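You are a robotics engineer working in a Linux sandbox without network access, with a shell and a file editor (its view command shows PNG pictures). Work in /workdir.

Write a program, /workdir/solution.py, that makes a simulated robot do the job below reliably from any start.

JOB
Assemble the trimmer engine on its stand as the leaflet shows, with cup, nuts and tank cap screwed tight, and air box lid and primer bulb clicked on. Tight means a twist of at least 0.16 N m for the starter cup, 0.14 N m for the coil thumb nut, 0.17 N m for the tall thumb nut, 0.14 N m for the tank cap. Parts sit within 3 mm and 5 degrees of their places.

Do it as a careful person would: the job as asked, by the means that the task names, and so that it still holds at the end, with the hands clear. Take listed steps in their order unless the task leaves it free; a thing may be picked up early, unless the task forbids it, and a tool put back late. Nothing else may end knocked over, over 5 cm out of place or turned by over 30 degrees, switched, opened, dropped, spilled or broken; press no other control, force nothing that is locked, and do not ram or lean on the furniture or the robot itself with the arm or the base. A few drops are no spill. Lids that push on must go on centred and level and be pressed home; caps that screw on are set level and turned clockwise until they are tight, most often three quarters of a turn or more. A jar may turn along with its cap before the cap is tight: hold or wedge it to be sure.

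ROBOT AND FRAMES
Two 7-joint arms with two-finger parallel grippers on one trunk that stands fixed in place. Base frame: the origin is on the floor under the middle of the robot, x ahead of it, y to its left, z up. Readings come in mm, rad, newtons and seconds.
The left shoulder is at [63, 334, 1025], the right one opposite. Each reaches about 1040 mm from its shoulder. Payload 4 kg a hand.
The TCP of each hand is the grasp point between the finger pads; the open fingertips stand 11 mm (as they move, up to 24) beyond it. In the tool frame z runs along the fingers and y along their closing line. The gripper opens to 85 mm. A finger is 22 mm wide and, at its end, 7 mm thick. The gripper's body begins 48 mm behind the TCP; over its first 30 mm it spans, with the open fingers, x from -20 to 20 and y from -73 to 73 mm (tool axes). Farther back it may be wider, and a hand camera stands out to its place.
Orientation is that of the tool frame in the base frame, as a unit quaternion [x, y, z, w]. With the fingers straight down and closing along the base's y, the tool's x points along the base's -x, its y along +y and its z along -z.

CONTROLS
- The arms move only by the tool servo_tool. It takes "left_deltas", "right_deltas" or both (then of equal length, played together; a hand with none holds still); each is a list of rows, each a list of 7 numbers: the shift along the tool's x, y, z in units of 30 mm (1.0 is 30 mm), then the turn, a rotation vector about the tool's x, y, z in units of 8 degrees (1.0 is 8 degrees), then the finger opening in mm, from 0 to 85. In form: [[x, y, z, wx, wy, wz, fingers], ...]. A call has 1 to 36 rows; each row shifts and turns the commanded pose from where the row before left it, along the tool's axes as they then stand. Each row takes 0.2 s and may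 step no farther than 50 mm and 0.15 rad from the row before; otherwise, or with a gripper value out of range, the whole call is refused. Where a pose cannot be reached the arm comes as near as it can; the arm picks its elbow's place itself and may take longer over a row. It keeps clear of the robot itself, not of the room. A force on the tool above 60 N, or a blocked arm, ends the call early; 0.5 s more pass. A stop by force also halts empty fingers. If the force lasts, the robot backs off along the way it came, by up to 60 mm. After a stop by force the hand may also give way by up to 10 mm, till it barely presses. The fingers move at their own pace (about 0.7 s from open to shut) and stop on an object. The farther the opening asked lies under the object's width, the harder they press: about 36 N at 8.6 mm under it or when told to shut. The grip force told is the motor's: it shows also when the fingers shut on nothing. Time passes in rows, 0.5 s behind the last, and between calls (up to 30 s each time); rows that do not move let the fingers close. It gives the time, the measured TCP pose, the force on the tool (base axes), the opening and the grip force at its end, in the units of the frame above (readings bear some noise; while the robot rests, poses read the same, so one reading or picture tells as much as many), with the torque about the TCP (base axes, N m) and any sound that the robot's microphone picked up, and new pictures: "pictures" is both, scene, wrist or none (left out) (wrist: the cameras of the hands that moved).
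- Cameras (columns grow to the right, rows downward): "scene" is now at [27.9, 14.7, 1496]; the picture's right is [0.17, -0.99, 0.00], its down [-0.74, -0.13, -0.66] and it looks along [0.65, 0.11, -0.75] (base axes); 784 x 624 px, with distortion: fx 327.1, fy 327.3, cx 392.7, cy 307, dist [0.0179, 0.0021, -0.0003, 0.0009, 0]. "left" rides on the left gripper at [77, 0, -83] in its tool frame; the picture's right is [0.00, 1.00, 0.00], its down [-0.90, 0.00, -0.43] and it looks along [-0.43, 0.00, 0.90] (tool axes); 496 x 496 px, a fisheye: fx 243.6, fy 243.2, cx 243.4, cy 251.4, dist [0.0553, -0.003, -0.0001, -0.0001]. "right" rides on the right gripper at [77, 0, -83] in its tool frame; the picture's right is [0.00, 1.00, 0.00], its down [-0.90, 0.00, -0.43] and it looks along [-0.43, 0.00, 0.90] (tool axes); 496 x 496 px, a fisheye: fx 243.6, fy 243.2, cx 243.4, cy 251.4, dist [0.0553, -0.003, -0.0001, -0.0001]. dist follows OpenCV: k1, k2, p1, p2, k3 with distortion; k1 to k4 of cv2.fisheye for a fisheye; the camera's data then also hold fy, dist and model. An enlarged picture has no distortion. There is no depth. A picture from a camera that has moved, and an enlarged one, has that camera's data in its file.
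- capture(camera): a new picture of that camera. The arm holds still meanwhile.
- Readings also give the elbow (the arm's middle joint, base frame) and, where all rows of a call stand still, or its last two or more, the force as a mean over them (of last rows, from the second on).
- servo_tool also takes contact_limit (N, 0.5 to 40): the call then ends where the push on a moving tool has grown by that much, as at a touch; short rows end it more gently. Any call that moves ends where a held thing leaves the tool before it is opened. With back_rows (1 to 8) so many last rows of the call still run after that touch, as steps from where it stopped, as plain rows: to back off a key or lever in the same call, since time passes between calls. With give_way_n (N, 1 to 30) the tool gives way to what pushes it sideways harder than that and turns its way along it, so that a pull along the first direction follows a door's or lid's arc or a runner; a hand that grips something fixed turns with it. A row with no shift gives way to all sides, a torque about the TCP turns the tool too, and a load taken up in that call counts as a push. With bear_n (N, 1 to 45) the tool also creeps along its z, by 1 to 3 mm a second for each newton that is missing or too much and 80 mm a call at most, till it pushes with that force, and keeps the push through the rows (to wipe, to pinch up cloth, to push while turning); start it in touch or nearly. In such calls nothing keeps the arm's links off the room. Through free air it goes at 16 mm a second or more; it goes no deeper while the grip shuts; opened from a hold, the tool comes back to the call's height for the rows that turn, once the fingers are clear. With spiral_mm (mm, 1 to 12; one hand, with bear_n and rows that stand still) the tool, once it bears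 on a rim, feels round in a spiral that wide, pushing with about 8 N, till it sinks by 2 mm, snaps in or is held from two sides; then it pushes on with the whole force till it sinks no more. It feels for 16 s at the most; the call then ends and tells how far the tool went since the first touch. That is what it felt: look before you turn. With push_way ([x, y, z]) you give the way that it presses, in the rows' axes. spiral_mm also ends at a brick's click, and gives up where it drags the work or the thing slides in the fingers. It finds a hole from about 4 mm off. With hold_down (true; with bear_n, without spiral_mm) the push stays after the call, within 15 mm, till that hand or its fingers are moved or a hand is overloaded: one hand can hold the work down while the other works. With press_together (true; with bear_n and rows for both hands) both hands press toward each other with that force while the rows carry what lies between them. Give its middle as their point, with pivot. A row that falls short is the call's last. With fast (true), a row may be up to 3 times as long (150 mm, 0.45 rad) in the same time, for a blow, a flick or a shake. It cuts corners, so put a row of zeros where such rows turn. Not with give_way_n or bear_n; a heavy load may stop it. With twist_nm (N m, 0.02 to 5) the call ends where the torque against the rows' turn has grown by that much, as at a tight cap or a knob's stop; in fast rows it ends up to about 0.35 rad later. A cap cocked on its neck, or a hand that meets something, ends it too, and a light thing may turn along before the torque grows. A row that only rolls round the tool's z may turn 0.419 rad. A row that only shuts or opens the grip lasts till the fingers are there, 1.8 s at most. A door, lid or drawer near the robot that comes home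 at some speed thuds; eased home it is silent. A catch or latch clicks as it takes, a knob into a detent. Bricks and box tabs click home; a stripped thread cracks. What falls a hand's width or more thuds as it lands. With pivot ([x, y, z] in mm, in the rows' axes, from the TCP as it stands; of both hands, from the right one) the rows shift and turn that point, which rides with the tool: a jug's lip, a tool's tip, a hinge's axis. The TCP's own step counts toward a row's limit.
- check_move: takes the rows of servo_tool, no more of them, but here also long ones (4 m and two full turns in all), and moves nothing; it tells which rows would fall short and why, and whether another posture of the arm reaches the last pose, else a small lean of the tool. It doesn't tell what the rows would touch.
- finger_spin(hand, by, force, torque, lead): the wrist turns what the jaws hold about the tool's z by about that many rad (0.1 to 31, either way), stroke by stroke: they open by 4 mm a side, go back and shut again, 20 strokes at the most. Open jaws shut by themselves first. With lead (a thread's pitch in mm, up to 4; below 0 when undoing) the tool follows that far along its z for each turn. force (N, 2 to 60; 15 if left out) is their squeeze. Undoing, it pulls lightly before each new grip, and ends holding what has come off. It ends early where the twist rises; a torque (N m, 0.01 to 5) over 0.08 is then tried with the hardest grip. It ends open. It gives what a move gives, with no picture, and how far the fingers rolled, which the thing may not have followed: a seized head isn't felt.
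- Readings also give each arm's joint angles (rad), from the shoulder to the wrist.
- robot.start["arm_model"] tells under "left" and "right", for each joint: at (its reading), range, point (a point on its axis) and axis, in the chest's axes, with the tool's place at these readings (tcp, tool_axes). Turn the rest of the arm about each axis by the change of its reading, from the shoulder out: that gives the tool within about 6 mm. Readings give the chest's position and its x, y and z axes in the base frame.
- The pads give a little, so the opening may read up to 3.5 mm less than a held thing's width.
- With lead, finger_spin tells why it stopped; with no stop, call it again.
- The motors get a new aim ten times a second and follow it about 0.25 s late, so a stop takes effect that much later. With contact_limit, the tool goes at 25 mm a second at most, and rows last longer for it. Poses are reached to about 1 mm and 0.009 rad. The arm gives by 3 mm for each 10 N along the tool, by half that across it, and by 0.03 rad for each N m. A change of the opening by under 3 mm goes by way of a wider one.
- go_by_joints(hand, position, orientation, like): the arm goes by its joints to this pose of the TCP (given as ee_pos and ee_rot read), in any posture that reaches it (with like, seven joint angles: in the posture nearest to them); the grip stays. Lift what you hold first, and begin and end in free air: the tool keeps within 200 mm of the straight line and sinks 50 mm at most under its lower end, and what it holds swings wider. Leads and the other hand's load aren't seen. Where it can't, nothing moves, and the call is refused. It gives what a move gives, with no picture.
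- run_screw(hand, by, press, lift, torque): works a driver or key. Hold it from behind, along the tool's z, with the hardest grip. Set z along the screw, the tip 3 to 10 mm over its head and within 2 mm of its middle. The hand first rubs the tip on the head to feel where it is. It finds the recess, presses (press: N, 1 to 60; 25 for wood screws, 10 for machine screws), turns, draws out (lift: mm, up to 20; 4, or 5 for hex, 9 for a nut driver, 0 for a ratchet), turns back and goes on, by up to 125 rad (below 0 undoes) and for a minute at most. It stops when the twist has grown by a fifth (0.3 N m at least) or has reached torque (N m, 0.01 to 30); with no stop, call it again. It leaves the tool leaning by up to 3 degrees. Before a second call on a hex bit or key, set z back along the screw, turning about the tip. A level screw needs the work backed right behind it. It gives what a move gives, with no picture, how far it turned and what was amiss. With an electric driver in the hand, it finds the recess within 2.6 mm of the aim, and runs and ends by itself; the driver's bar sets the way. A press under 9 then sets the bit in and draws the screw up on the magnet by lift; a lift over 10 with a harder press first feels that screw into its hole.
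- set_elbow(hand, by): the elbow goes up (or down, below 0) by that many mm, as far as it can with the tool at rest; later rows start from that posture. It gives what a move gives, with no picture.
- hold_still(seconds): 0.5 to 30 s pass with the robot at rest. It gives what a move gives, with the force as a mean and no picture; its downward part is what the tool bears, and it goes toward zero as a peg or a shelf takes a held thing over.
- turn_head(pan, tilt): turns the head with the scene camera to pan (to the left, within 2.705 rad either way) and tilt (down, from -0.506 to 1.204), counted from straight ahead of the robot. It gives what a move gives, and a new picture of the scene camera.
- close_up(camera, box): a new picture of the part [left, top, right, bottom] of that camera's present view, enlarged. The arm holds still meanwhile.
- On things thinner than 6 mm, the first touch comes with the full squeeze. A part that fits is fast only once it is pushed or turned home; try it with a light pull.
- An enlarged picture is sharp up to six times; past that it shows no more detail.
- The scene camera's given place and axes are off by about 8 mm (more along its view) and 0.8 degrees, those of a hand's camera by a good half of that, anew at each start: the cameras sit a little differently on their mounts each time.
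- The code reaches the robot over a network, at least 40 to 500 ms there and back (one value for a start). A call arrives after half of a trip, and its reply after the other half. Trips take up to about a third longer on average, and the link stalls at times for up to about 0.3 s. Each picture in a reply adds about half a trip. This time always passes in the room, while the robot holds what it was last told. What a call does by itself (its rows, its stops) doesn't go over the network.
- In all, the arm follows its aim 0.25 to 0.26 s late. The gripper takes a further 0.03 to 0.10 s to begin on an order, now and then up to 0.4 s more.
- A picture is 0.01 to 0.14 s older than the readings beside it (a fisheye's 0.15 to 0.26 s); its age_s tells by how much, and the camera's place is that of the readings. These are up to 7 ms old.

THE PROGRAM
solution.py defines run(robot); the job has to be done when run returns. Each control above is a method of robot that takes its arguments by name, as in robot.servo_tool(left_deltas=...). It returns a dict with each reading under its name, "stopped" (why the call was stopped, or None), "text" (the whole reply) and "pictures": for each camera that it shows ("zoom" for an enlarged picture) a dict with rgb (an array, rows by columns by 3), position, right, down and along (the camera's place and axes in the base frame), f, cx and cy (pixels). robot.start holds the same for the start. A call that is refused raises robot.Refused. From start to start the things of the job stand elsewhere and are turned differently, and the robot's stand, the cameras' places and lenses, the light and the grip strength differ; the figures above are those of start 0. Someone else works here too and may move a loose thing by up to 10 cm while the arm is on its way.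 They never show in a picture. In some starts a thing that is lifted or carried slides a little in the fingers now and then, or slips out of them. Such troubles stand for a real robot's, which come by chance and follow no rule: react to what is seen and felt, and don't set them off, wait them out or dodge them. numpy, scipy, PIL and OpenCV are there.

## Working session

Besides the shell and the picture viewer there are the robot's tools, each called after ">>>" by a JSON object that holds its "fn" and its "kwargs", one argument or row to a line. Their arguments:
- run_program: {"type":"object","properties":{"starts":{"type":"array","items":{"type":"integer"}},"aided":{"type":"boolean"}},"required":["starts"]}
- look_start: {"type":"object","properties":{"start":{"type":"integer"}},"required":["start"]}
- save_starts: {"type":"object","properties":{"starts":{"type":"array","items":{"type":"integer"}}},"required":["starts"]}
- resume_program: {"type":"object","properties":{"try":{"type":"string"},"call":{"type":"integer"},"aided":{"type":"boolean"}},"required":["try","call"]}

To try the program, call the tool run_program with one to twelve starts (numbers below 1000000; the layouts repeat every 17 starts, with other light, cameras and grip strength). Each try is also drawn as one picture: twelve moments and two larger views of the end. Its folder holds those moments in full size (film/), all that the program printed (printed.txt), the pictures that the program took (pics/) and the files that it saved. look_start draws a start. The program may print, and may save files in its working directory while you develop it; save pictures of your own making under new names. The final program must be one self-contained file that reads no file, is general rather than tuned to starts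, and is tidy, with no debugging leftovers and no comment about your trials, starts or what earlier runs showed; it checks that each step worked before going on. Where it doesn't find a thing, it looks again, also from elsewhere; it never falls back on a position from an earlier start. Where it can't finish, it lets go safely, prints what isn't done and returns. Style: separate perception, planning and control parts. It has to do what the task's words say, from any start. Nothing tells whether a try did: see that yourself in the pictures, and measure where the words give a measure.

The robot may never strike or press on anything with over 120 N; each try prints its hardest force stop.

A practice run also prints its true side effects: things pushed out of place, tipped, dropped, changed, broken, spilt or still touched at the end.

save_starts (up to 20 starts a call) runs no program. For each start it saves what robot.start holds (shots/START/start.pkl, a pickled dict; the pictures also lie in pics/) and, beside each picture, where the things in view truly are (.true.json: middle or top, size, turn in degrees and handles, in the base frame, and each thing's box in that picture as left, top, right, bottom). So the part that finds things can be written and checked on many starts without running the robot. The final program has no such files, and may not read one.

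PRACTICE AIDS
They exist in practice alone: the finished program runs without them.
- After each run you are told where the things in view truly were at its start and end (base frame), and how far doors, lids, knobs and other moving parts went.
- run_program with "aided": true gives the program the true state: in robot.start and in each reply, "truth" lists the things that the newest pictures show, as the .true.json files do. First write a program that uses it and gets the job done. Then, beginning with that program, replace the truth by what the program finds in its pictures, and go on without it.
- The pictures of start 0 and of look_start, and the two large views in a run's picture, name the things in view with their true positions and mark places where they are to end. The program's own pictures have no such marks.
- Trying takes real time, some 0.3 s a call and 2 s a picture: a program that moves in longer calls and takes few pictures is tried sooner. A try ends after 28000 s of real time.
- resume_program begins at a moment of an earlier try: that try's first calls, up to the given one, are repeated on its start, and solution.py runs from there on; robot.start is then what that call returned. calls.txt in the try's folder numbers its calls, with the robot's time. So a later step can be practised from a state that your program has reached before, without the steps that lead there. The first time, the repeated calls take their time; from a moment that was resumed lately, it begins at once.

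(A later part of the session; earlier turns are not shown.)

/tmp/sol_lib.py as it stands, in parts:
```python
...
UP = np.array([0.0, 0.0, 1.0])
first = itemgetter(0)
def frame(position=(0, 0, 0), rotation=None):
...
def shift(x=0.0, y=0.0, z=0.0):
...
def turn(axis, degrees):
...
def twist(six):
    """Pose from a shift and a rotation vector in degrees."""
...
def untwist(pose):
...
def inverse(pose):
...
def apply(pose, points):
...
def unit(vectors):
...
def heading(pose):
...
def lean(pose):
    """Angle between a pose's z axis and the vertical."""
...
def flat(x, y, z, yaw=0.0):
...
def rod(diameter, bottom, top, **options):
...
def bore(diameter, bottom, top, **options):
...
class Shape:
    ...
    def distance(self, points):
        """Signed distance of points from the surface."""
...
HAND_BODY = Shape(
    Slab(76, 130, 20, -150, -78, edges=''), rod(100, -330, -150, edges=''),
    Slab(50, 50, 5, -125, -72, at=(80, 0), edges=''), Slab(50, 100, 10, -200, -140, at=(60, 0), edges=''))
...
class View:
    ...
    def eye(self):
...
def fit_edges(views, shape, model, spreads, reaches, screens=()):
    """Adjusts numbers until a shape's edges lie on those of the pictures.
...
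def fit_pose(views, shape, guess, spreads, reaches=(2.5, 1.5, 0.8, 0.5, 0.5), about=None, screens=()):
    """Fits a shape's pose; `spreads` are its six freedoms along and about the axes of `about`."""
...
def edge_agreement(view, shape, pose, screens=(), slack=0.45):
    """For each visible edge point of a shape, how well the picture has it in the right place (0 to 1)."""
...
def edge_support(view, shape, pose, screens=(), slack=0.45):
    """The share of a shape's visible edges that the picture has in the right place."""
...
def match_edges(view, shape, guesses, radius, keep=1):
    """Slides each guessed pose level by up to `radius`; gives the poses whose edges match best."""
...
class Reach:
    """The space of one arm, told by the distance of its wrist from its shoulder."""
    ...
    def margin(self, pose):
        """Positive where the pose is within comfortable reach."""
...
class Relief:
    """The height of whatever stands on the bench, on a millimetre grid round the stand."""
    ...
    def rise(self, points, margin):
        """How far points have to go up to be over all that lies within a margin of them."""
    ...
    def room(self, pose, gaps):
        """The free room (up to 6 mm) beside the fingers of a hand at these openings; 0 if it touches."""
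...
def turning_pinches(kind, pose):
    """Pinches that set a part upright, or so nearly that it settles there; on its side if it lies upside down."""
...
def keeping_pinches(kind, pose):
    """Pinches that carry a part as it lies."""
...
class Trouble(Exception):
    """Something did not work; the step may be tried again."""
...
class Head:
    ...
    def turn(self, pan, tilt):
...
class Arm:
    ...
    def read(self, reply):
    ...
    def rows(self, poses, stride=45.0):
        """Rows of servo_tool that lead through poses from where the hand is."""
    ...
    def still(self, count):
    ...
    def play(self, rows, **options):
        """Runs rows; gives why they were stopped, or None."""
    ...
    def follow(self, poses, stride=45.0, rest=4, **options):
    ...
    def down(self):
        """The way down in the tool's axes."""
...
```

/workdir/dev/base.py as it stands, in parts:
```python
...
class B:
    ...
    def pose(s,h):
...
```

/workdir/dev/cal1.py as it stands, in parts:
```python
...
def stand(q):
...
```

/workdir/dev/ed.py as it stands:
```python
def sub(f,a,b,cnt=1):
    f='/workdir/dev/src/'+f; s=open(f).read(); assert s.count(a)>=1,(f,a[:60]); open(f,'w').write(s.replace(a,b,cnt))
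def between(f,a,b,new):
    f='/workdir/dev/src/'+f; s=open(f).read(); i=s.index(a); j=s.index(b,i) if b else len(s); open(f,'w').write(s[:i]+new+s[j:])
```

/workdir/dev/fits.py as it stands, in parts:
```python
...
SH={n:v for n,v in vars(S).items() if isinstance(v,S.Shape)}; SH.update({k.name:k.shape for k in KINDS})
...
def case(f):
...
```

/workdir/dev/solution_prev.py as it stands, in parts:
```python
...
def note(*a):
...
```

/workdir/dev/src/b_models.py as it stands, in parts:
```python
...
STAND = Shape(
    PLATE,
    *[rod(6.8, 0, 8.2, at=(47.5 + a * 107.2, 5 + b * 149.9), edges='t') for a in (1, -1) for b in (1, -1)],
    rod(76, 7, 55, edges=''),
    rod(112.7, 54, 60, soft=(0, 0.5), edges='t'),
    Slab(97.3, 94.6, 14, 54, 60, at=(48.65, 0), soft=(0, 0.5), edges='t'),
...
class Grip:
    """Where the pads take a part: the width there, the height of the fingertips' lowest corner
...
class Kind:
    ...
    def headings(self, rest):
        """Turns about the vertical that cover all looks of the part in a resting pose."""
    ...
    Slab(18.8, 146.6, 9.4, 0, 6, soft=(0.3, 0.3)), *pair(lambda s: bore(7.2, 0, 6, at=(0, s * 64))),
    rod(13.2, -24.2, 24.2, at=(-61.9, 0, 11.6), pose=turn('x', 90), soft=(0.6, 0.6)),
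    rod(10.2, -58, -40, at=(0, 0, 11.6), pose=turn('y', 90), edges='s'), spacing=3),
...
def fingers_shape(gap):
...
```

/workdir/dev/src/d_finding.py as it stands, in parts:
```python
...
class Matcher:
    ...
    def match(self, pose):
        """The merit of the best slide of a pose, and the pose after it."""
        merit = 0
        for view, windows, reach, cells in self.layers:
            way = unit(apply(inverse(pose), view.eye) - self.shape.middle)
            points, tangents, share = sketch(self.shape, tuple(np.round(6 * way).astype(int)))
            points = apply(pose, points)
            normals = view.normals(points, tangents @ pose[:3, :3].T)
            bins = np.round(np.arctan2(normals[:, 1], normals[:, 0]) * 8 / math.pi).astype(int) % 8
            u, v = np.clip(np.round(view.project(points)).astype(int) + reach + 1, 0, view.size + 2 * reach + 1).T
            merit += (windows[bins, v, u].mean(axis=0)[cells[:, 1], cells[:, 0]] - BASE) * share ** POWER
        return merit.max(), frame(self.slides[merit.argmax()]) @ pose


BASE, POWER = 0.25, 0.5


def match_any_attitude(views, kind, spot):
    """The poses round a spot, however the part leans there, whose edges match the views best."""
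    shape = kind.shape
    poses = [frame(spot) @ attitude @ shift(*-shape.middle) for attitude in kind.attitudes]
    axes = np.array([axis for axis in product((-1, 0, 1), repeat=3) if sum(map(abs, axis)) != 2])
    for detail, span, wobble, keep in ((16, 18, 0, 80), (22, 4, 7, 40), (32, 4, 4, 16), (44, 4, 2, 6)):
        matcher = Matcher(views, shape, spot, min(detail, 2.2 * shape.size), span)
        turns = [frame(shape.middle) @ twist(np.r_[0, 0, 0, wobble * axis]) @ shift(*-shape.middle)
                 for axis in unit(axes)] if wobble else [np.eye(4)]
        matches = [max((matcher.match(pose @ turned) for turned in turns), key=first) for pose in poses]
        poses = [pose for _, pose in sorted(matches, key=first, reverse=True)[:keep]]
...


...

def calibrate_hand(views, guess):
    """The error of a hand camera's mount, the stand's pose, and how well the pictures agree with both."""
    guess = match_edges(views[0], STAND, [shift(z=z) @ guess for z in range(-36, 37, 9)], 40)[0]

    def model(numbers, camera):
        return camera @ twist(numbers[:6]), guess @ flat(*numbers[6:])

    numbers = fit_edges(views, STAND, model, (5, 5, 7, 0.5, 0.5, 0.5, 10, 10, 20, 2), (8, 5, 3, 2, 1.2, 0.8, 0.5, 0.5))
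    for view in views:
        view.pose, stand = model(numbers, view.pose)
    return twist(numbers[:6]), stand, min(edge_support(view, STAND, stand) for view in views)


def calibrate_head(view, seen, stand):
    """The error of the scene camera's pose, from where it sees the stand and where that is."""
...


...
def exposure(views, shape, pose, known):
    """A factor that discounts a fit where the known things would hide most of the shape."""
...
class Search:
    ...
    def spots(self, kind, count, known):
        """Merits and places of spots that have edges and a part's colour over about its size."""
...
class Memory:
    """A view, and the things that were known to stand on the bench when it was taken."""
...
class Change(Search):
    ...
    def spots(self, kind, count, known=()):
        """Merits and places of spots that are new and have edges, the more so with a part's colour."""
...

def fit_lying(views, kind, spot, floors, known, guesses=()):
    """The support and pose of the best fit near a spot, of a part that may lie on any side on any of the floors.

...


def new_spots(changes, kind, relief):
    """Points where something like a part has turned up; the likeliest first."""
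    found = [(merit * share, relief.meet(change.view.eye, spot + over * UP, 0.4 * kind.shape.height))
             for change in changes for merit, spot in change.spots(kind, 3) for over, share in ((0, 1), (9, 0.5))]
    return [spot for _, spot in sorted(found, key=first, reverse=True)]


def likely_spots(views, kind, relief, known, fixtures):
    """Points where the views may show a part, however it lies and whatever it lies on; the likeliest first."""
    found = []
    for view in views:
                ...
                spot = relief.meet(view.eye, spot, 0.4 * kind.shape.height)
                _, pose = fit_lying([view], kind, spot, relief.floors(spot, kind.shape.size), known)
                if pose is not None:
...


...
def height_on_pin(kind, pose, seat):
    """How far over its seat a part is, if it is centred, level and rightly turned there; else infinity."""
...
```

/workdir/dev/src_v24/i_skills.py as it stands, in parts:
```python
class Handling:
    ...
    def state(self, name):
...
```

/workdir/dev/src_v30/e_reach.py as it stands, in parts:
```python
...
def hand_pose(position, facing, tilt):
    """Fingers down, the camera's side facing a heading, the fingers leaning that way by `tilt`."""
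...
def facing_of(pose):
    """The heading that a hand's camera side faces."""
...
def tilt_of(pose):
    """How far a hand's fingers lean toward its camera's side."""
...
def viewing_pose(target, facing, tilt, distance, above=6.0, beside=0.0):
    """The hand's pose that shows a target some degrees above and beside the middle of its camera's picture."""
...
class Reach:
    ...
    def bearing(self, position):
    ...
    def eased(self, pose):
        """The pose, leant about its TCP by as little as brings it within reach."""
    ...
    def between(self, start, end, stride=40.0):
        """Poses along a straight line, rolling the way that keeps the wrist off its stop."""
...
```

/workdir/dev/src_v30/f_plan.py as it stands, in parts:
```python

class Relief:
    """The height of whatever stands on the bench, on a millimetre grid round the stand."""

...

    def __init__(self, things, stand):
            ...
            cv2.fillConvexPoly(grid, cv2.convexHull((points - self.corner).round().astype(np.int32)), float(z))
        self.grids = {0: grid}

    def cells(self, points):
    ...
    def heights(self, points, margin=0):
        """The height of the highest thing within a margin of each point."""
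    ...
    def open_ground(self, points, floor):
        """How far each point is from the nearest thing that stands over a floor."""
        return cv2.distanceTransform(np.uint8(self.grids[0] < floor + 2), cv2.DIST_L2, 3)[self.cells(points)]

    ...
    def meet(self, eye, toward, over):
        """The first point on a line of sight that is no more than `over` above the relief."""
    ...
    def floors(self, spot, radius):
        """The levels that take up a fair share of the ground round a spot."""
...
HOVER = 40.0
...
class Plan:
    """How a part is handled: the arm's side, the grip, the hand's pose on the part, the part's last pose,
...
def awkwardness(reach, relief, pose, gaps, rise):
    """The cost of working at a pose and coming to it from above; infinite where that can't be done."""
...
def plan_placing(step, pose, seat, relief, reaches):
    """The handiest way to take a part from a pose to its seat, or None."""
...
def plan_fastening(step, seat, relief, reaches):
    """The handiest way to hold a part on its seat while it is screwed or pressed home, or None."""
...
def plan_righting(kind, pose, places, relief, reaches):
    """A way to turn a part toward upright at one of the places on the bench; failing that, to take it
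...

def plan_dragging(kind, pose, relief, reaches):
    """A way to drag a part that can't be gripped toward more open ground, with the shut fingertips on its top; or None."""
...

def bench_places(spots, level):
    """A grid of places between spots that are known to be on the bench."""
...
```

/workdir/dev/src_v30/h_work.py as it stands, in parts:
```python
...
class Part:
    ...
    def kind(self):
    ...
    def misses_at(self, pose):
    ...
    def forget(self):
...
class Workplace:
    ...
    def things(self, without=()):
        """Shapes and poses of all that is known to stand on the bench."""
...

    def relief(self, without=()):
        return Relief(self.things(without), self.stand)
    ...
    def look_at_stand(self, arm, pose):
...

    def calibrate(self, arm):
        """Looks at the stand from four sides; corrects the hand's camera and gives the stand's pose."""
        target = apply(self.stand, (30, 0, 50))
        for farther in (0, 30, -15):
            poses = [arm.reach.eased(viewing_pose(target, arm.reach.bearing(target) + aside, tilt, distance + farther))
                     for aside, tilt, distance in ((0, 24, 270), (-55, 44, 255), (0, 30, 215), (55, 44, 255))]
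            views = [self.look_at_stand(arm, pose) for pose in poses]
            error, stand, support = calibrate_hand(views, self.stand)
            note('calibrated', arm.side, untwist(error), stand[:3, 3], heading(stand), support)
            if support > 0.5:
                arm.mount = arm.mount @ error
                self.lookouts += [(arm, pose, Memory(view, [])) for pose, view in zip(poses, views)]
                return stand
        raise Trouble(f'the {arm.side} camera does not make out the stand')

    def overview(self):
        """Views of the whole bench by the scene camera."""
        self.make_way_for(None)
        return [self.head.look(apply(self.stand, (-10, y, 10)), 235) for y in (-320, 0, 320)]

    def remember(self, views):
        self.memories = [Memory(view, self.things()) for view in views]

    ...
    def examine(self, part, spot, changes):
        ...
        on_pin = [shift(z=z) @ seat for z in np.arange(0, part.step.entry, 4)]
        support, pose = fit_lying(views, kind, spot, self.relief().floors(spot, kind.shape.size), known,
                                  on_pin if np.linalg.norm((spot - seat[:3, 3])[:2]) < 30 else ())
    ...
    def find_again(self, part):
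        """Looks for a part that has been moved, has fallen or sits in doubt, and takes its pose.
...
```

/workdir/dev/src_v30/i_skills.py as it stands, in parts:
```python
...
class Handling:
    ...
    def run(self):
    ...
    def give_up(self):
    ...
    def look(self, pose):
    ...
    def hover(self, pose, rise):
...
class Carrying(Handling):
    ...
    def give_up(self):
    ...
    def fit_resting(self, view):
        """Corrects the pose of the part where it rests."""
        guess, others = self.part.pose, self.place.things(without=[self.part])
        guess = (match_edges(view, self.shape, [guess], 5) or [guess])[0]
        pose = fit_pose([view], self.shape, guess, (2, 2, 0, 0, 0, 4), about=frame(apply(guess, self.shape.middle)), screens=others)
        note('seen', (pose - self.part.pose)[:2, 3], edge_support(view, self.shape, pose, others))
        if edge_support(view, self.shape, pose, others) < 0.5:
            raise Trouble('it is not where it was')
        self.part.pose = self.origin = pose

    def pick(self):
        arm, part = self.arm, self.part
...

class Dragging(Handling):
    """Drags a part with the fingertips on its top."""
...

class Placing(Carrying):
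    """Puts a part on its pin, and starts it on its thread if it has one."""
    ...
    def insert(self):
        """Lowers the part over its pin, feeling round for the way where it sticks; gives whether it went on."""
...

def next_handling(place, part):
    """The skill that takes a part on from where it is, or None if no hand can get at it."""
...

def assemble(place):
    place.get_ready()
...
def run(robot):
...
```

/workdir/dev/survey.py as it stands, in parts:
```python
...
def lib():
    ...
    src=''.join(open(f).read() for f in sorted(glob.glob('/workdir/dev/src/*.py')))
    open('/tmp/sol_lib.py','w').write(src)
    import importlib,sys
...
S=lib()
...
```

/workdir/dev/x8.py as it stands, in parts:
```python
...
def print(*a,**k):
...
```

```bash
cd /workdir/dev; python3 - <<'E'
s=open('survey.py').read()
s=s.replace("open('/tmp/sol_lib.py','w').write(src)","import os; open('/tmp/sol_%d'%os.getpid(),'w').write(src); os.replace('/tmp/sol_%d'%os.getpid(),'/tmp/sol_lib.py')")
open('survey.py','w').write(s)
E
awk -F: '($1>=837 && $1<=866)||($1>=892&&$1<=905)' ../runs/030_start34/notes.txt | grep -v travelled | cut -c1-150; ls ../runs/030_start34/v84* ../runs/030_start34/v86*;  cat > t.py <<'E'
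from fits import *
import sys,time
R={'left':S.Reach((60,330,1025)),'right':S.Reach((60,-330,1025))}
for a in sys.argv[1:]:
    s,n=a.split('/'); d=case(glob.glob(f'../runs/0*_start{s}/fit{int(n):04d}.pkl')[-1]); k=d['kind']; sh=k.shape; pose=d['pose']
    rel=S.Relief(d['known'],d['stand']); mid=S.apply(pose,sh.middle)
    names={id(v):n for n,v in SH.items()}
    print(a,k.name,mid,round(S.lean(pose)),'axis',pose[:3,2],'low',S.apply(pose,sh.skin)[:,2].min().round(1),'near',[(names[id(s)],round(s.distance(S.apply(S.inverse(p),[mid]))[0])) for s,p in d['known'] if s.distance(S.apply(S.inverse(p),[mid]))[0]<70])
    for nm,ps in (('turn',list(S.turning_pinches(k,pose))),('keep',list(S.keeping_pinches(k,pose)))):
        c=[0,0,0,0]
        for p in ps:
            h=pose@p.grasp; m=max(min(r.margin(h),r.margin(S.shift(z=40)@h)) for r in R.values())>=0
            body=rel.rise(S.apply(h,S.HAND_BODY.cloud),6)<=-6; room=rel.room(h,(p.grip.width,p.grip.width+7))>0
            c[0]+=m; c[1]+=m and body; c[2]+=room; c[3]+=m and room
        print('   ',nm,len(ps),'reach,+body,room,both',c)
E
python3 t.py 32/370 35/616 36/439 35/357 35/501 30/633 31/169 31/199
```

```text
837:    truth [([606, -220, 768], 90)]
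837: tried [588.0 -216.0 765.0] 0.83 exp 1.00 news 0.97 [606.5 -218.9 768.0] 90
837: FOUND [606.0 -219.0 768.0] 90 56s
837: #### 12 fuel tank Carrying right tilt 36 49 grip 31 to [606.0 348.0 742.0] 5 from [596.0 -250.0 768.0] 90
840: seen [-0.73 -0.42] 0.88
842: down [1.5 -0.07 0.10] 
844: seen [5.2 17.4] 0.45
846: TROUBLE it is not where it was
846: FIND fuel tank
851: survey []
857:    truth [([607, -220, 768], 90)]
857: tried [589.0 -216.0 765.0] 0.83 exp 1.00 news 0.97 [606.8 -219.3 768.0] 90
857: FOUND [607.0 -219.0 768.0] 90 47s
857: #### 12 fuel tank Carrying right tilt 36 54 grip 31 to [606.0 381.0 740.0] 0 from [596.0 -250.0 768.0] 90
860: seen [-0.66 -0.41] 0.88
862: down [-0.18 -1.9 0.28] 
864: seen [5.2 13.6] 0.40
866: TROUBLE it is not where it was
866: FIND fuel tank
892:    truth [([571, -231, 768], 90)]
892: tried [552.0 -225.0 766.0] 0.84 exp 1.00 news 0.97 [570.8 -229.8 768.0] 90
892: FOUND [571.0 -230.0 768.0] 90 63s
892: #### 12 fuel tank Carrying right tilt 36 54 grip 31 to [606.0 381.0 740.0] 0 from [560.0 -261.0 768.0] 90
895: seen [-0.49 -0.42] 0.85
897: down [-0.49 -0.86 0.37] 
899: seen [-0.46 -1.3] 0.79
899: gripped 32.10 29.70 [-0.77 -0.18 -0.93 0.24 0.99 0.35] bias [0.26 0.02 -0.43 -0.23 -0.57 0.08]
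901: hold [-0.23 0.08 0.00 0.17 0.06 -0.11] 0.82 32.10
903: set down at [0.92 -0.54 17.4 -0.05 -0.39 0.05] F [-0.80 0.10 0.70] M [0.12 -0.01 0.01] 32.10 stopped in row 4 (right hand): the force on the tool
905: FIND fuel tank
../runs/030_start34/v840.pkl
../runs/030_start34/v844.pkl
../runs/030_start34/v860.pkl
../runs/030_start34/v864.pkl
32/370 coil thumb nut [838.59  19.86 755.94] 76 axis [-0.92  0.32  0.25] low 747.2 near [('STAND', 9), ('LEAFLET', 60)]
    turn 116 reach,+body,room,both [np.int64(42), np.int64(1), 1, np.int64(0)]
    keep 228 reach,+body,room,both [np.int64(24), np.int64(3), 56, np.int64(0)]
35/616 tank mount [695.19 336.7  747.26] 111 axis [ 0.42 -0.83 -0.35] low 738.3 near [('fan cover', 10)]
    turn 6 reach,+body,room,both [1, 1, 0, 0]
    keep 300 reach,+body,room,both [np.int64(142), np.int64(135), 0, np.int64(0)]
36/439 tank mount [706.27 274.29 750.52] 90 axis [-0.99 -0.15 -0.  ] low 740.2 near [('STAND', 10), ('fan cover', 11)]
    turn 43 reach,+body,room,both [np.int64(8), np.int64(8), 0, np.int64(0)]
    keep 246 reach,+body,room,both [np.int64(80), np.int64(61), 0, np.int64(0)]
35/357 coil spacer [742.27 200.96 753.66] 90 axis [ 0.08 -1.    0.  ] low 746.7 near [('STAND', 7)]
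    turn 16 reach,+body,room,both [2, 0, 0, 0]
    keep 210 reach,+body,room,both [np.int64(87), np.int64(39), 0, np.int64(0)]
35/501 primer bulb [715.2    9.23 757.56] 0 axis [-0. -0.  1.] low 747.5 near [('STAND', 10), ('flywheel', 67)]
    turn 638 reach,+body,room,both [np.int64(216), np.int64(84), 0, np.int64(0)]
    keep 324 reach,+body,room,both [np.int64(108), np.int64(44), 0, np.int64(0)]
30/633 tank cap [640.32 344.7  747.48] 180 axis [-0.  0. -1.] low 738.2 near [('fan cover', 56)]
    turn 172 reach,+body,room,both [np.int64(60), np.int64(37), 0, np.int64(0)]
    keep 324 reach,+body,room,both [np.int64(160), np.int64(129), 0, np.int64(0)]
31/169 coil spacer [726.56 196.53 754.22] 90 axis [ 0.89 -0.46 -0.  ] low 747.3 near [('STAND', 7), ('fan cover', 69)]
    turn 16 reach,+body,room,both [0, 0, 0, 0]
    keep 210 reach,+body,room,both [np.int64(73), np.int64(28), 0, np.int64(0)]
31/199 coil spacer [711.48  67.1  818.56] 90 axis [-0.6 -0.8  0. ] low 811.6 near [('STAND', 18), ('flywheel', -1), ('starter cup', 24)]
    turn 16 reach,+body,room,both [4, 4, 0, 0]
    keep 210 reach,+body,room,both [np.int64(69), np.int64(69), 0, np.int64(0)]
```

```bash
cd /workdir/dev; cat > /tmp/e2.py <<'E'
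import sys; sys.path.insert(0,'/workdir/dev')
from ed import *
D='d_finding.py'
sub(D,"- BASE) * share ** POWER","- 0.25) * math.sqrt(share)")
sub(D,"BASE, POWER = 0.25, 0.5\n\n\n","")
sub(D,"(44, 4, 2, 6))","(44, 4, 2, 5))")
between(D,"def calibrate_hand","def calibrate_head",'''def calibrate_hand(views, guess):
    """The error of a hand camera's mount and the stand's pose that agree best with the pictures."""
    guess = match_edges(views[0], STAND, [shift(z=z) @ guess for z in range(-36, 37, 9)], 45)[0]

    def model(numbers, camera):
        return camera @ twist(numbers[:6]), guess @ flat(*numbers[6:])

    numbers = fit_edges(views, STAND, model, (5, 5, 7, 0.5, 0.5, 0.5, 10, 10, 20, 2), (8, 5, 3, 2, 1.2, 0.8, 0.5, 0.5))
    return model(numbers, np.eye(4))


''')
between(D,"def fit_lying","def new_spots",'''def intrusion(shape, pose, known, level):
    """The share of a shape that would lie within the bench or the known things."""
    body = apply(pose, shape.body[::1 + len(shape.body) // 600])
    inside = body[:, 2] < level - 1.5
    for other, at in known:
        if other.distance(apply(inverse(at) @ pose, [shape.middle]))[0] < shape.size:
            inside |= other.distance(apply(inverse(at), body)) < -1.5
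    return inside.mean()


def fit_lying(views, kind, spot, relief, known, guesses=()):
    """The support and pose of the best fit near a spot, of a part that may lie on any side or lean on something.

    Of the fits, the one that explains the most edges is taken; `guesses` are further poses to try.
    """
    shape, fits = kind.shape, [(-math.inf, 0.0, None)]

    def fit(pose, spreads, doubt):
        pose = fit_pose(views, shape, pose, spreads, (4, 2.5, 1.5, 0.8, 0.6), frame(apply(pose, shape.middle)), known)
        agreement = np.concatenate([edge_agreement(view, shape, pose, known, 0.6) for view in views])
        agreement = agreement * max(0.0, 1 - 3 * intrusion(shape, pose, known, relief.level))
        if len(agreement) >= 12 * len(views):
            fits.append(((agreement - doubt).sum(), agreement.mean(), pose))

    for rest, floor in product(kind.rests, relief.floors(spot, shape.size)):
        turned = [flat(*spot[:2], floor, yaw) @ rest for yaw in kind.headings(rest)]
        for pose in match_edges(views[0], shape, turned, 10 + 0.6 * shape.size, keep=2):
            fit(pose, (3, 3, 0, 0, 0, 8), 0.5)
    for pose in guesses:
        fit(pose, (1, 1, 3, 2, 2, 8), 0.52)
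    if len(views) > 1 and max(fits, key=first)[1] < 0.93:
        for pose in match_any_attitude(views, kind, spot):
            fit(pose, (3, 3, 4, 8, 8, 8), 0.56)
    return max(fits, key=first)[1:]


''')
sub(D,"fit_lying([view], kind, spot, relief.floors(spot, kind.shape.size), known)","fit_lying([view], kind, spot, relief, known)")
between(D,"def new_spots","def likely_spots",'''def new_spots(changes, kind, relief):
    """Points where something like a part has turned up, be it behind or on top of other things; the likeliest first."""
    over = 0.4 * kind.shape.height
    found = [(merit * share, relief.meet(change.view.eye, spot + beyond * UP, over + raised))
             for change in changes for merit, spot in change.spots(kind, 3)
             for beyond, raised, share in ((0, 0, 1), (9, 0, 0.5), (0, kind.shape.size, 0.4))]
    return [spot for _, spot in sorted(found, key=first, reverse=True)]


''')
sub('b_models.py',"    rod(13.2, -24.2, 24.2,","    bore(56, 0, 10, edges=''), rod(13.2, -24.2, 24.2,")

F='f_plan.py' if 'def plan_dragging' in open('/workdir/dev/src/f_plan.py').read() else 'e_reach.py'
between(F,"def plan_dragging","def bench_places",'''def pushing_hands(points, way, reach):
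    """Costs and poses of the shut hand just behind a part's points, to push it a way, or on its top, to drag it."""
    floor, top = points[:, 2].min(), points[:, 2].max()
    middle, across = points.mean(axis=0), np.cross(UP, way)
    rear = (points[np.abs((points - middle) @ across) < 14] @ way).min()
    for tilt, aside in product((8, 20, 32, 44), range(-120, 121, 30)):
        hand = hand_pose((0, 0, 0), reach.bearing(middle) + aside, tilt)
        fingers = apply(hand, fingers_shape(0).cloud)
        corner = fingers[fingers[:, 2] < fingers[:, 2].min() + 1].mean(axis=0)
        yield tilt / 4 + 10, frame(points[points[:, 2] > top - 1.5].mean(axis=0) - corner) @ hand
        for height in (floor + 2.5, (floor + top) / 2):
            front = (fingers[fingers[:, 2] - corner[2] < top + 2 - height] @ way).max()
            position = way * (rear - front - 3) + across * ((middle - corner) @ across) + UP * (height - corner[2])
            yield tilt / 4 + (height - floor) / 5, frame(position) @ hand


def plan_pushing(kind, pose, places, relief, reaches):
    """A way to move a part that can't be gripped toward more open ground with the shut fingers, or None."""
    points, options = apply(pose, kind.shape.cloud), []
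    for angle, length in product(range(0, 360, 15), (25, 45, 65)):
        way = turn('z', angle)[:3, 0]
        swept = np.vstack([points + gone * way for gone in range(5, length + 1, 5)])
        end = points.mean(axis=0) + length * way
        room = min(relief.open_ground(end[None], points[:, 2].min())[0], kind.shape.size + 25)
        astray = np.linalg.norm((places - end)[:, :2], axis=1).min()
        options.append((60 * np.mean(relief.heights(swept) > swept[:, 2] + 2) - room / 2 + length / 25
                        + max(0, astray - 20) / 2 + 2 * way[0], length * way))
    best, lowest = None, math.inf
    for (base, way), (side, reach) in product(sorted(options, key=first), reaches.items()):
        for cost, hand in pushing_hands(points, unit(way), reach) if base < lowest else ():
            for share in (0, 1, 0.5, 0.25, 0.75):
                if base + cost < lowest:
                    cost += awkwardness(reach, relief, frame(share * way) @ hand, (0,), HOVER) / 20
            if base + cost < lowest:
                best, lowest = Plan(side, Grip(0, 0, 0), inverse(pose) @ hand, frame(way) @ pose, 0), base + cost
    return best


''')
H='h_work.py'
between(H,"    def calibrate(self, arm):","    def overview",'''    def calibrate(self, arm):
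        """Looks at the stand from four sides, the farthest first, and gets its pose better with each look.
        Corrects the hand's camera and gives that pose."""
        guess = self.stand
        for farther in (0, 30, 15):
            self.stand, poses, views = guess, [], []
            for aside, tilt, distance in ((0, 24, 270), (-55, 44, 260), (0, 30, 225), (55, 44, 260)):
                target = apply(self.stand, (30, 0, 50))
                poses.append(arm.reach.eased(viewing_pose(target, arm.reach.bearing(target) + aside, tilt, distance + farther)))
                views.append(self.look_at_stand(arm, poses[-1]))
                error, self.stand = calibrate_hand(views, guess)
                note('   stand', self.stand[:3, 3])
            for view in views:
                view.pose = view.pose @ error
            note('calibrated', arm.side, untwist(error), self.stand[:3, 3], heading(self.stand), min(edge_support(view, STAND, self.stand) for view in views))
            if min(edge_support(view, STAND, self.stand) for view in views) > 0.5:
                arm.mount = arm.mount @ error
                self.lookouts += [(arm, pose, Memory(view, [])) for pose, view in zip(poses, views)]
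                return self.stand
        raise Trouble(f'the {arm.side} camera does not make out the stand')

''')
sub(H,"fit_lying(views, kind, spot, self.relief().floors(spot, kind.shape.size), known,","fit_lying(views, kind, spot, self.relief(), known,")
sub(H,"""    def relief(self, without=()):""","""    def crowding(self, part):
        \"\"\"The loose parts that lie close by a part.\"\"\"
        middle = apply(part.pose, [part.kind.shape.middle])
        return [other for other in self.parts if other is not part and not other.done and other.pose is not None
                and other.kind.shape.distance(apply(inverse(other.pose), middle))[0] < part.kind.shape.size + 20]

    def relief(self, without=()):""")
I='i_skills.py'
between(I,"class Dragging","class Placing",'''class Pushing(Handling):
    """Pushes a part with the shut fingers, or drags it with their tips on its top."""

    def work(self):
        arm, pose, depth = self.arm, self.part.pose, self.depth(self.part.pose)
        start, way = pose @ self.plan.grasp, frame((self.plan.goal - pose)[:3, 3])
        self.hover(pose, max(HOVER, depth + 14))
        arm.follow([shift(z=depth + 5) @ start], 15, rest=2)
        met = arm.follow([shift(z=-3 * (depth < 2.5)) @ start], 3, rest=1, contact_limit=3)
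        state(self, 'touch depth %.1f' % depth)
        if met:
            arm.play(arm.still(3) + arm.rows([way @ arm.pose], 5), bear_n=6, push_way=arm.down(), contact_limit=20)
        else:
            arm.follow([way @ arm.pose], 5, rest=1, contact_limit=12)
        state(self, 'pushed')
        self.part.pose = self.carried
        self.give_up()


''')
between(I,"        guess, others = self.part.pose","        self.part.pose = self.origin = pose",'''        guess, others = self.part.pose, self.place.things(without=[self.part])
        about = frame(apply(guess, self.shape.middle))
        fits = [fit_pose([view], self.shape, pose, (2, 2, 0, 0, 0, 4), about=about, screens=others)
                for pose in (guess, *match_edges(view, self.shape, [guess], 5))]
        support, pose = max(((edge_support(view, self.shape, pose, others), pose) for pose in fits), key=first)
        note('seen', (pose - self.part.pose)[:2, 3], support)
        if support < 0.5:
            raise Trouble('it is not where it was')
''')
between(I,"def next_handling","def assemble",'''def handlings(place, part):
    """The skills that might take a part on from where it is, the most direct first.
    Each comes with the part that it handles and its plan, which is None if no hand can do it."""
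    step, seat, relief, reaches = part.step, place.seat(part), place.relief(without=[part]), place.reaches
    if height_on_pin(part.kind, part.pose, seat) < step.rest + 2.8 and (step.thread or step.clicks) and not part.fast:
        yield Screwing if step.thread else Pressing, part, plan_fastening(step, seat, relief, reaches)
        return
    part.fast = False
    if part.misses_at(part.pose) == 2:
        part.misses += (apply(part.pose, part.kind.shape.middle),)
        yield Pushing, part, plan_pushing(part.kind, part.pose, place.places, relief, reaches)
    yield Placing, part, plan_placing(step, part.pose, seat, relief, reaches)
    for moved in (part, *place.crowding(part)):
        yield Carrying, moved, plan_righting(moved.kind, moved.pose, place.places, place.relief(without=[moved]), reaches)
    yield Pushing, part, plan_pushing(part.kind, part.pose, place.places, relief, reaches)


def complete(place, part):
    """Works on a part until its step is done; gives whether it is."""
    step, handled = part.step, part
    for _ in range(14):
        for lost in (handled, part):
            if lost.pose is None:
                place.find_again(lost)
        if height_on_pin(part.kind, part.pose, place.seat(part)) < 2.8 and (part.fast or not (step.thread or step.clicks)):
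            part.done = True
            break
        skill, handled, plan = next((option for option in handlings(place, part) if option[2]), (None, part, None))
        if plan is None:
            raise Trouble('no hand can get at it')
        try:
            skill(place, handled, plan).run()
        except Trouble as trouble:
            print(f'{handled.kind.name}: {trouble}')
            note('TROUBLE', trouble)
            handled.forget()
    return part.done


''')
E
python3 /tmp/e2.py; cat > tfit.py <<'E'
from fits import *
import sys,time
k0,n0=map(int,sys.argv[1:3]); last=None; i=0
for f in sorted(glob.glob('../runs/%s_start*/fit*.pkl'%sys.argv[3])):
    d=case(f); k=d['kind']; sh=k.shape; t=d['true'] or {}
    key=(k.name,tuple(np.round(d['spot']/12)),t.get('tilt'))
    if key==last: continue
    last=key; i+=1
    if i%n0!=k0: continue
    t0=time.time(); rel=S.Relief(d['known'],d['stand'])
    sup,p=S.fit_lying(d['views'],k,d['spot'],rel,d['known'])
    if p is None: print(f[17:19],f[-8:-4],k.name,'none'); continue
    mid=S.apply(p,sh.middle); off=np.linalg.norm(mid-t['centre']) if t else -1
    print(f[17:19],f[-8:-4],k.name.split()[-1],'true',t.get('tilt'),'spot %.0f'%(np.linalg.norm(d['spot']-t['centre']) if t else -1),'| off %.0f lean %.0f sup %.2f exp %.2f intr %.2f low %.1f'%(off,S.lean(p),sup,S.exposure(d['views'],sh,p,d['known']),S.intrusion(sh,p,d['known'],rel.level),S.apply(p,sh.skin)[:,2].min()),mid.round(),'%.0fs'%(time.time()-t0),flush=True)
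E
(OMP_NUM_THREADS=1 OPENBLAS_NUM_THREADS=1 python3 tfit.py 0 1 030 > /tmp/fit0.txt 2>&1 &) ; cat > t.py <<'E'
from fits import *
import sys,time
R={'left':S.Reach((60,330,1025)),'right':S.Reach((60,-330,1025))}
for a in sys.argv[1:]:
    s,n=a.split('/'); d=case(glob.glob(f'../runs/0*_start{s}/fit{int(n):04d}.pkl')[-1]); k=d['kind']; sh=k.shape; pose=d['pose']
    rel=S.Relief(d['known'],d['stand']); mid=S.apply(pose,sh.middle); low=S.apply(pose,sh.skin)[:,2].min()
    fl=min(rel.floors(mid,sh.size),key=lambda z:abs(z-low))
    if abs(fl-low)<3: pose=S.shift(z=fl-low)@pose
    places=S.bench_places([(520,-250,0),(520,500,0),(850,520,0),(850,-250,0)],rel.level)
    t0=time.time(); p1=S.plan_righting(k,pose,places,rel,R); t1=time.time(); p=S.plan_pushing(k,pose,places,rel,R); t2=time.time()
    print(a,k.name,mid.round(),round(S.lean(pose)),'right',p1 and (p1.side,p1.goal[:3,3].round()),'%.0fs'%(t1-t0),'push',p and (p.side,(p.goal-pose)[:2,3].round(),'tip',(S.apply(pose@p.grasp,S.fingers_shape(0).skin)[:,2].min()-low).round(),'tilt',round(S.tilt_of(pose@p.grasp)),'facing',round(S.facing_of(pose@p.grasp))),'%.0fs'%(t2-t1),flush=True)
E
OMP_NUM_THREADS=1 python3 t.py 32/370 35/616 36/439 35/357 35/501 30/633 31/169 31/199 37/308 37/97 36/155 35/321
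```

```text
32/370 coil thumb nut [839.  20. 756.] 76 right None 3s push ('right', array([-22.,  12.]), 'tip', np.float64(2.0), 'tilt', 32, 'facing', 24) 2s
35/616 tank mount [695. 337. 747.] 111 right None 5s push None 15s
36/439 tank mount [706. 274. 751.] 90 right None 5s push None 14s
35/357 coil spacer [742. 201. 754.] 90 right None 7s push ('left', array([25.,  0.]), 'tip', np.float64(13.0), 'tilt', 8, 'facing', 19) 3s
35/501 primer bulb [715.   9. 758.] 0 right None 3s push None 11s
30/633 tank cap [640. 345. 747.] 180 right ('left', array([557., 385., 763.])) 2s push ('left', array([-25.,   0.]), 'tip', np.float64(4.0), 'tilt', 8, 'facing', 1) 2s
31/169 coil spacer [727. 197. 754.] 90 right None 6s push None 11s
31/199 coil spacer [711.  67. 819.] 90 right None 7s push ('left', array([-63., -17.]), 'tip', np.float64(9.0), 'tilt', 8, 'facing', -82) 3s
37/308 coil spacer [654.  53. 753.] 0 right None 6s push None 15s
37/97 flywheel [503. 170. 753.] 180 right None 2s push ('right', array([ 22., -12.]), 'tip', np.float64(2.0), 'tilt', 8, 'facing', 48) 1s
36/155 coil spacer [746. 116. 804.] 0 right None 8s push None 13s
35/321 coil spacer [740. 136. 804.] 0 right None 8s push ('left', array([ 0., 45.]), 'tip', np.float64(10.0), 'tilt', 8, 'facing', 44) 4s
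```

```bash
cd /workdir/dev; cat > /tmp/e3.py <<'E'
import sys; sys.path.insert(0,'/workdir/dev')
from ed import *
F='f_plan.py' if 'def pushing_hands' in open('/workdir/dev/src/f_plan.py').read() else 'e_reach.py'
between(F,"def pushing_hands","def bench_places",'''WAYS = [turn('z', angle)[:3, 0] for angle in range(0, 360, 15)]


def pushing_hands(points, reach):
    """Poses of the shut hand on top of a part's points, to drag it any way, or just behind them, to push it one way.
    Each comes with its cost and the numbers of those WAYS."""
    floor, top, middle = points[:, 2].min(), points[:, 2].max(), points.mean(axis=0)
    summit = points[points[:, 2] > top - 1.5].mean(axis=0)
    rears = [(points[np.abs((points - middle) @ np.cross(UP, way)) < 14] @ way).min() for way in WAYS]
    for tilt, cant, aside in product((6, 20, 34, 48), (0, 18, -18), range(-135, 136, 15)):
        hand = hand_pose((0, 0, 0), reach.bearing(middle) + aside, tilt) @ turn('x', cant)
        if reach.margin(frame(middle) @ hand) < 0:
            continue
        fingers, cost = apply(hand, fingers_shape(0).cloud), (tilt + abs(cant)) / 8 + (aside / 50) ** 2
        corner = fingers[fingers[:, 2] < fingers[:, 2].min() + 1].mean(axis=0)
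        yield cost + 4, frame(summit - corner) @ hand, range(len(WAYS))
        for height in (floor + 2.5, (floor + top) / 2):
            low = fingers[fingers[:, 2] - corner[2] < top + 2 - height]
            for k, way in enumerate(WAYS):
                start = middle - corner + UP * (height - middle[2])
                start += way * (rears[k] - 3 - ((low + start) @ way).max())
                yield cost + (height - floor) / 10, frame(start) @ hand, [k]


def plan_pushing(kind, pose, places, relief, reaches):
    """A way to move a part that can't be gripped toward more open ground with the shut fingers, or None."""
    points, lengths = apply(pose, kind.shape.cloud), range(6, 67, 6)

    def outcomes(way):
        """The cost of leaving the part at each length along a way."""
        blocked = 0.0
        for length in lengths:
            moved = points + length * way
            blocked = max(blocked, np.mean(relief.heights(moved) > moved[:, 2] + 2))
            end = moved.mean(axis=0)[None]
            room = relief.open_ground(end, min(relief.heights(end)[0], moved[:, 2].min()))[0]
            astray = np.linalg.norm((places - end)[:, :2], axis=1).min()
            yield 30 * blocked - min(room, kind.shape.size + 25) + 60 / length + max(0, astray - 20) + 2 * way[0]

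    costs, best, lowest = np.array([list(outcomes(way)) for way in WAYS]), None, math.inf
    for side, reach in reaches.items():
        for base, hand, ways in sorted(pushing_hands(points, reach), key=first):
            if base + costs[list(ways)].min() >= lowest or awkwardness(reach, relief, hand, (0,), HOVER) == math.inf:
                continue
            for k in ways:
                for n, length in enumerate(lengths):
                    way = frame(length * WAYS[k])
                    if base + costs[k, n:].min() >= lowest or awkwardness(reach, relief, way @ hand, (0,), 0) == math.inf:
                        break
                    if base + costs[k, n] < lowest:
                        best, lowest = Plan(side, Grip(0, 0, 0), inverse(pose) @ hand, way @ pose, 0), base + costs[k, n]
    return best


''')
R='e_reach.py' if 'class Relief' in open('/workdir/dev/src/e_reach.py').read() else 'f_plan.py'
sub(R,"self.grids = {0: grid}","self.grids, self.spaces = {0: grid}, {}")
sub(R,"        return cv2.distanceTransform(np.uint8(self.grids[0] < floor + 2), cv2.DIST_L2, 3)[self.cells(points)]",
"""        floor = round(floor)
        if floor not in self.spaces:
            self.spaces[floor] = cv2.distanceTransform(np.uint8(self.grids[0] < floor + 2), cv2.DIST_L2, 3)
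        return self.spaces[floor][self.cells(points)]""")
E
python3 /tmp/e3.py; sed -i 's/p1=S.plan_righting(k,pose,places,rel,R)/p1=None/' t.py; OMP_NUM_THREADS=1 python3 t.py 32/370 35/616 36/439 35/357 35/501 31/169 31/199 37/308 37/97 36/155 35/321 | sed 's/np.float64//g; s/array//g'; cat /tmp/fit0.txt
```

```text
32/370 coil thumb nut [839.  20. 756.] 76 right None 0s push ('right', ([  0., -66.]), 'tip', (10.0), 'tilt', 34, 'facing', 39) 1s
35/616 tank mount [695. 337. 747.] 111 right None 0s push ('left', ([-66.,   0.]), 'tip', (22.0), 'tilt', 6, 'facing', -132) 6s
36/439 tank mount [706. 274. 751.] 90 right None 0s push ('left', ([2., 6.]), 'tip', (9.0), 'tilt', 6, 'facing', 10) 3s
35/357 coil spacer [742. 201. 754.] 90 right None 0s push ('left', ([66.,  0.]), 'tip', (13.0), 'tilt', 6, 'facing', 2) 1s
35/501 primer bulb [715.   9. 758.] 0 right None 0s push None 7s
31/169 coil spacer [727. 197. 754.] 90 right None 0s push ('left', ([12.,  0.]), 'tip', (13.0), 'tilt', 6, 'facing', 94) 5s
31/199 coil spacer [711.  67. 819.] 90 right None 0s push ('left', ([57., 33.]), 'tip', (15.0), 'tilt', 20, 'facing', -22) 3s
37/308 coil spacer [654.  53. 753.] 0 right None 0s push ('left', ([ 6., -2.]), 'tip', (1.0), 'tilt', 6, 'facing', -53) 4s
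37/97 flywheel [503. 170. 753.] 180 right None 0s push ('left', ([ 31., -18.]), 'tip', (2.0), 'tilt', 6, 'facing', -20) 0s
36/155 coil spacer [746. 116. 804.] 0 right None 0s push ('left', ([ 17., -17.]), 'tip', (10.0), 'tilt', 6, 'facing', -90) 3s
35/321 coil spacer [740. 136. 804.] 0 right None 0s push ('left', ([ 0., 48.]), 'tip', (10.0), 'tilt', 6, 'facing', 44) 2s
30 0071 flywheel true 0 spot 23 | off 2 lean 0 sup 0.88 exp 1.00 intr 0.00 low 759.8 [658. 221. 774.] 13s
30 0113 cup true 0 spot 2 | off 1 lean 0 sup 0.94 exp 1.00 intr 0.00 low 739.8 [598. 104. 748.] 1s
30 0156 spacer true 180 spot 3 | off 1 lean 0 sup 0.98 exp 1.00 intr 0.00 low 739.8 [580. 135. 745.] 1s
30 0198 spacer true 49 spot 1087 | off 1088 lean 105 sup 0.00 exp 0.71 intr 0.76 low 726.9 [630. 229. 735.] 8s
30 0204 spacer true 49 spot 1083 | off 1091 lean 90 sup 0.22 exp 1.00 intr 0.00 low 739.8 [619. 223. 747.] 8s
30 0210 spacer true 49 spot 1251 | off 1261 lean 90 sup 0.56 exp 1.00 intr 0.00 low 819.7 [708.  66. 827.] 8s
30 0255 spacer true 49 spot 1246 | off 1232 lean 0 sup 0.55 exp 1.00 intr 0.00 low 848.5 [694. 164. 854.] 9s
30 0261 spacer true 49 spot 1231 | off 1232 lean 0 sup 0.49 exp 1.00 intr 0.00 low 848.5 [694. 164. 854.] 8s
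30 0267 spacer true 49 spot 1046 | off 1046 lean 0 sup 0.28 exp 0.79 intr 0.15 low 739.8 [630. 430. 745.] 6s
30 0273 spacer true 49 spot 1255 | off 1252 lean 90 sup 0.47 exp 1.00 intr 0.00 low 848.1 [685.  99. 855.] 7s
30 0285 spacer true 49 spot 1320 | off 1310 lean 0 sup 0.00 exp 0.68 intr 0.43 low 781.8 [837.  98. 787.] 7s
30 0291 spacer true 49 spot 1422 | off 1358 lean 90 sup 0.83 exp 0.80 intr 0.00 low 739.8 [898.  29. 747.] 8s
30 0321 bulb true None spot -1 | off -1 lean 0 sup 0.42 exp 1.00 intr 0.02 low 786.1 [691. -17. 796.] 9s
30 0327 bulb true None spot -1 | off -1 lean 90 sup 0.71 exp 1.00 intr 0.00 low 739.8 [ 661. -135.  750.] 6s
30 0353 bulb true None spot -1 | off -1 lean 0 sup 0.98 exp 1.00 intr 0.00 low 739.8 [546. 137. 750.] 1s
30 0394 filter true 180 spot 87 | off 80 lean 0 sup 0.49 exp 0.61 intr 0.00 low 747.3 [773. -14. 756.] 15s
30 0400 filter true 180 spot 7 | off 1 lean 0 sup 0.99 exp 1.00 intr 0.00 low 739.8 [744. -90. 749.] 2s
30 0422 filter true 180 spot 5 | off 1 lean 0 sup 0.94 exp 1.00 intr 0.00 low 739.8 [ 665. -129.  749.] 2s
30 0467 lid true 0 spot 4 | off 1 lean 0 sup 0.98 exp 1.00 intr 0.00 low 739.8 [ 721. -158.  750.] 7s
30 0509 mount true 0 spot 4 | off 1 lean 0 sup 0.93 exp 1.00 intr 0.00 low 739.8 [612. 382. 749.] 2s
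30 0550 mount true 0 spot 4 | off 1 lean 0 sup 0.95 exp 1.00 intr 0.00 low 739.8 [648. 326. 749.] 2s
30 0591 tank true 0 spot 16 | off 1 lean 0 sup 0.88 exp 1.00 intr 0.00 low 739.8 [605. 372. 773.] 20s
30 0633 cap true None spot -1 | off -1 lean 0 sup 0.98 exp 1.00 intr 0.00 low 739.8 [640. 345. 749.] 1s
30 0663 cap true None spot -1 | off -1 lean 0 sup 0.89 exp 1.00 intr 0.00 low 739.8 [627. 345. 749.] 8s
30 0678 cap true None spot -1 | off -1 lean 0 sup 0.97 exp 1.00 intr 0.00 low 739.8 [619. 346. 749.] 1s
30 0708 cap true None spot -1 | off -1 lean 0 sup 0.96 exp 1.00 intr 0.00 low 739.8 [603. 346. 749.] 1s
30 0760 cap true None spot -1 | off -1 lean 0 sup 0.91 exp 1.00 intr 0.00 low 739.8 [545. 381. 749.] 6s
30 0775 cap true None spot -1 | off -1 lean 0 sup 0.89 exp 1.00 intr 0.00 low 739.8 [537. 381. 749.] 7s
30 0836 cover true 26 spot 51 | off 1 lean 25 sup 0.93 exp 1.00 intr 0.00 low 790.2 [724. 143. 852.] 49s
```

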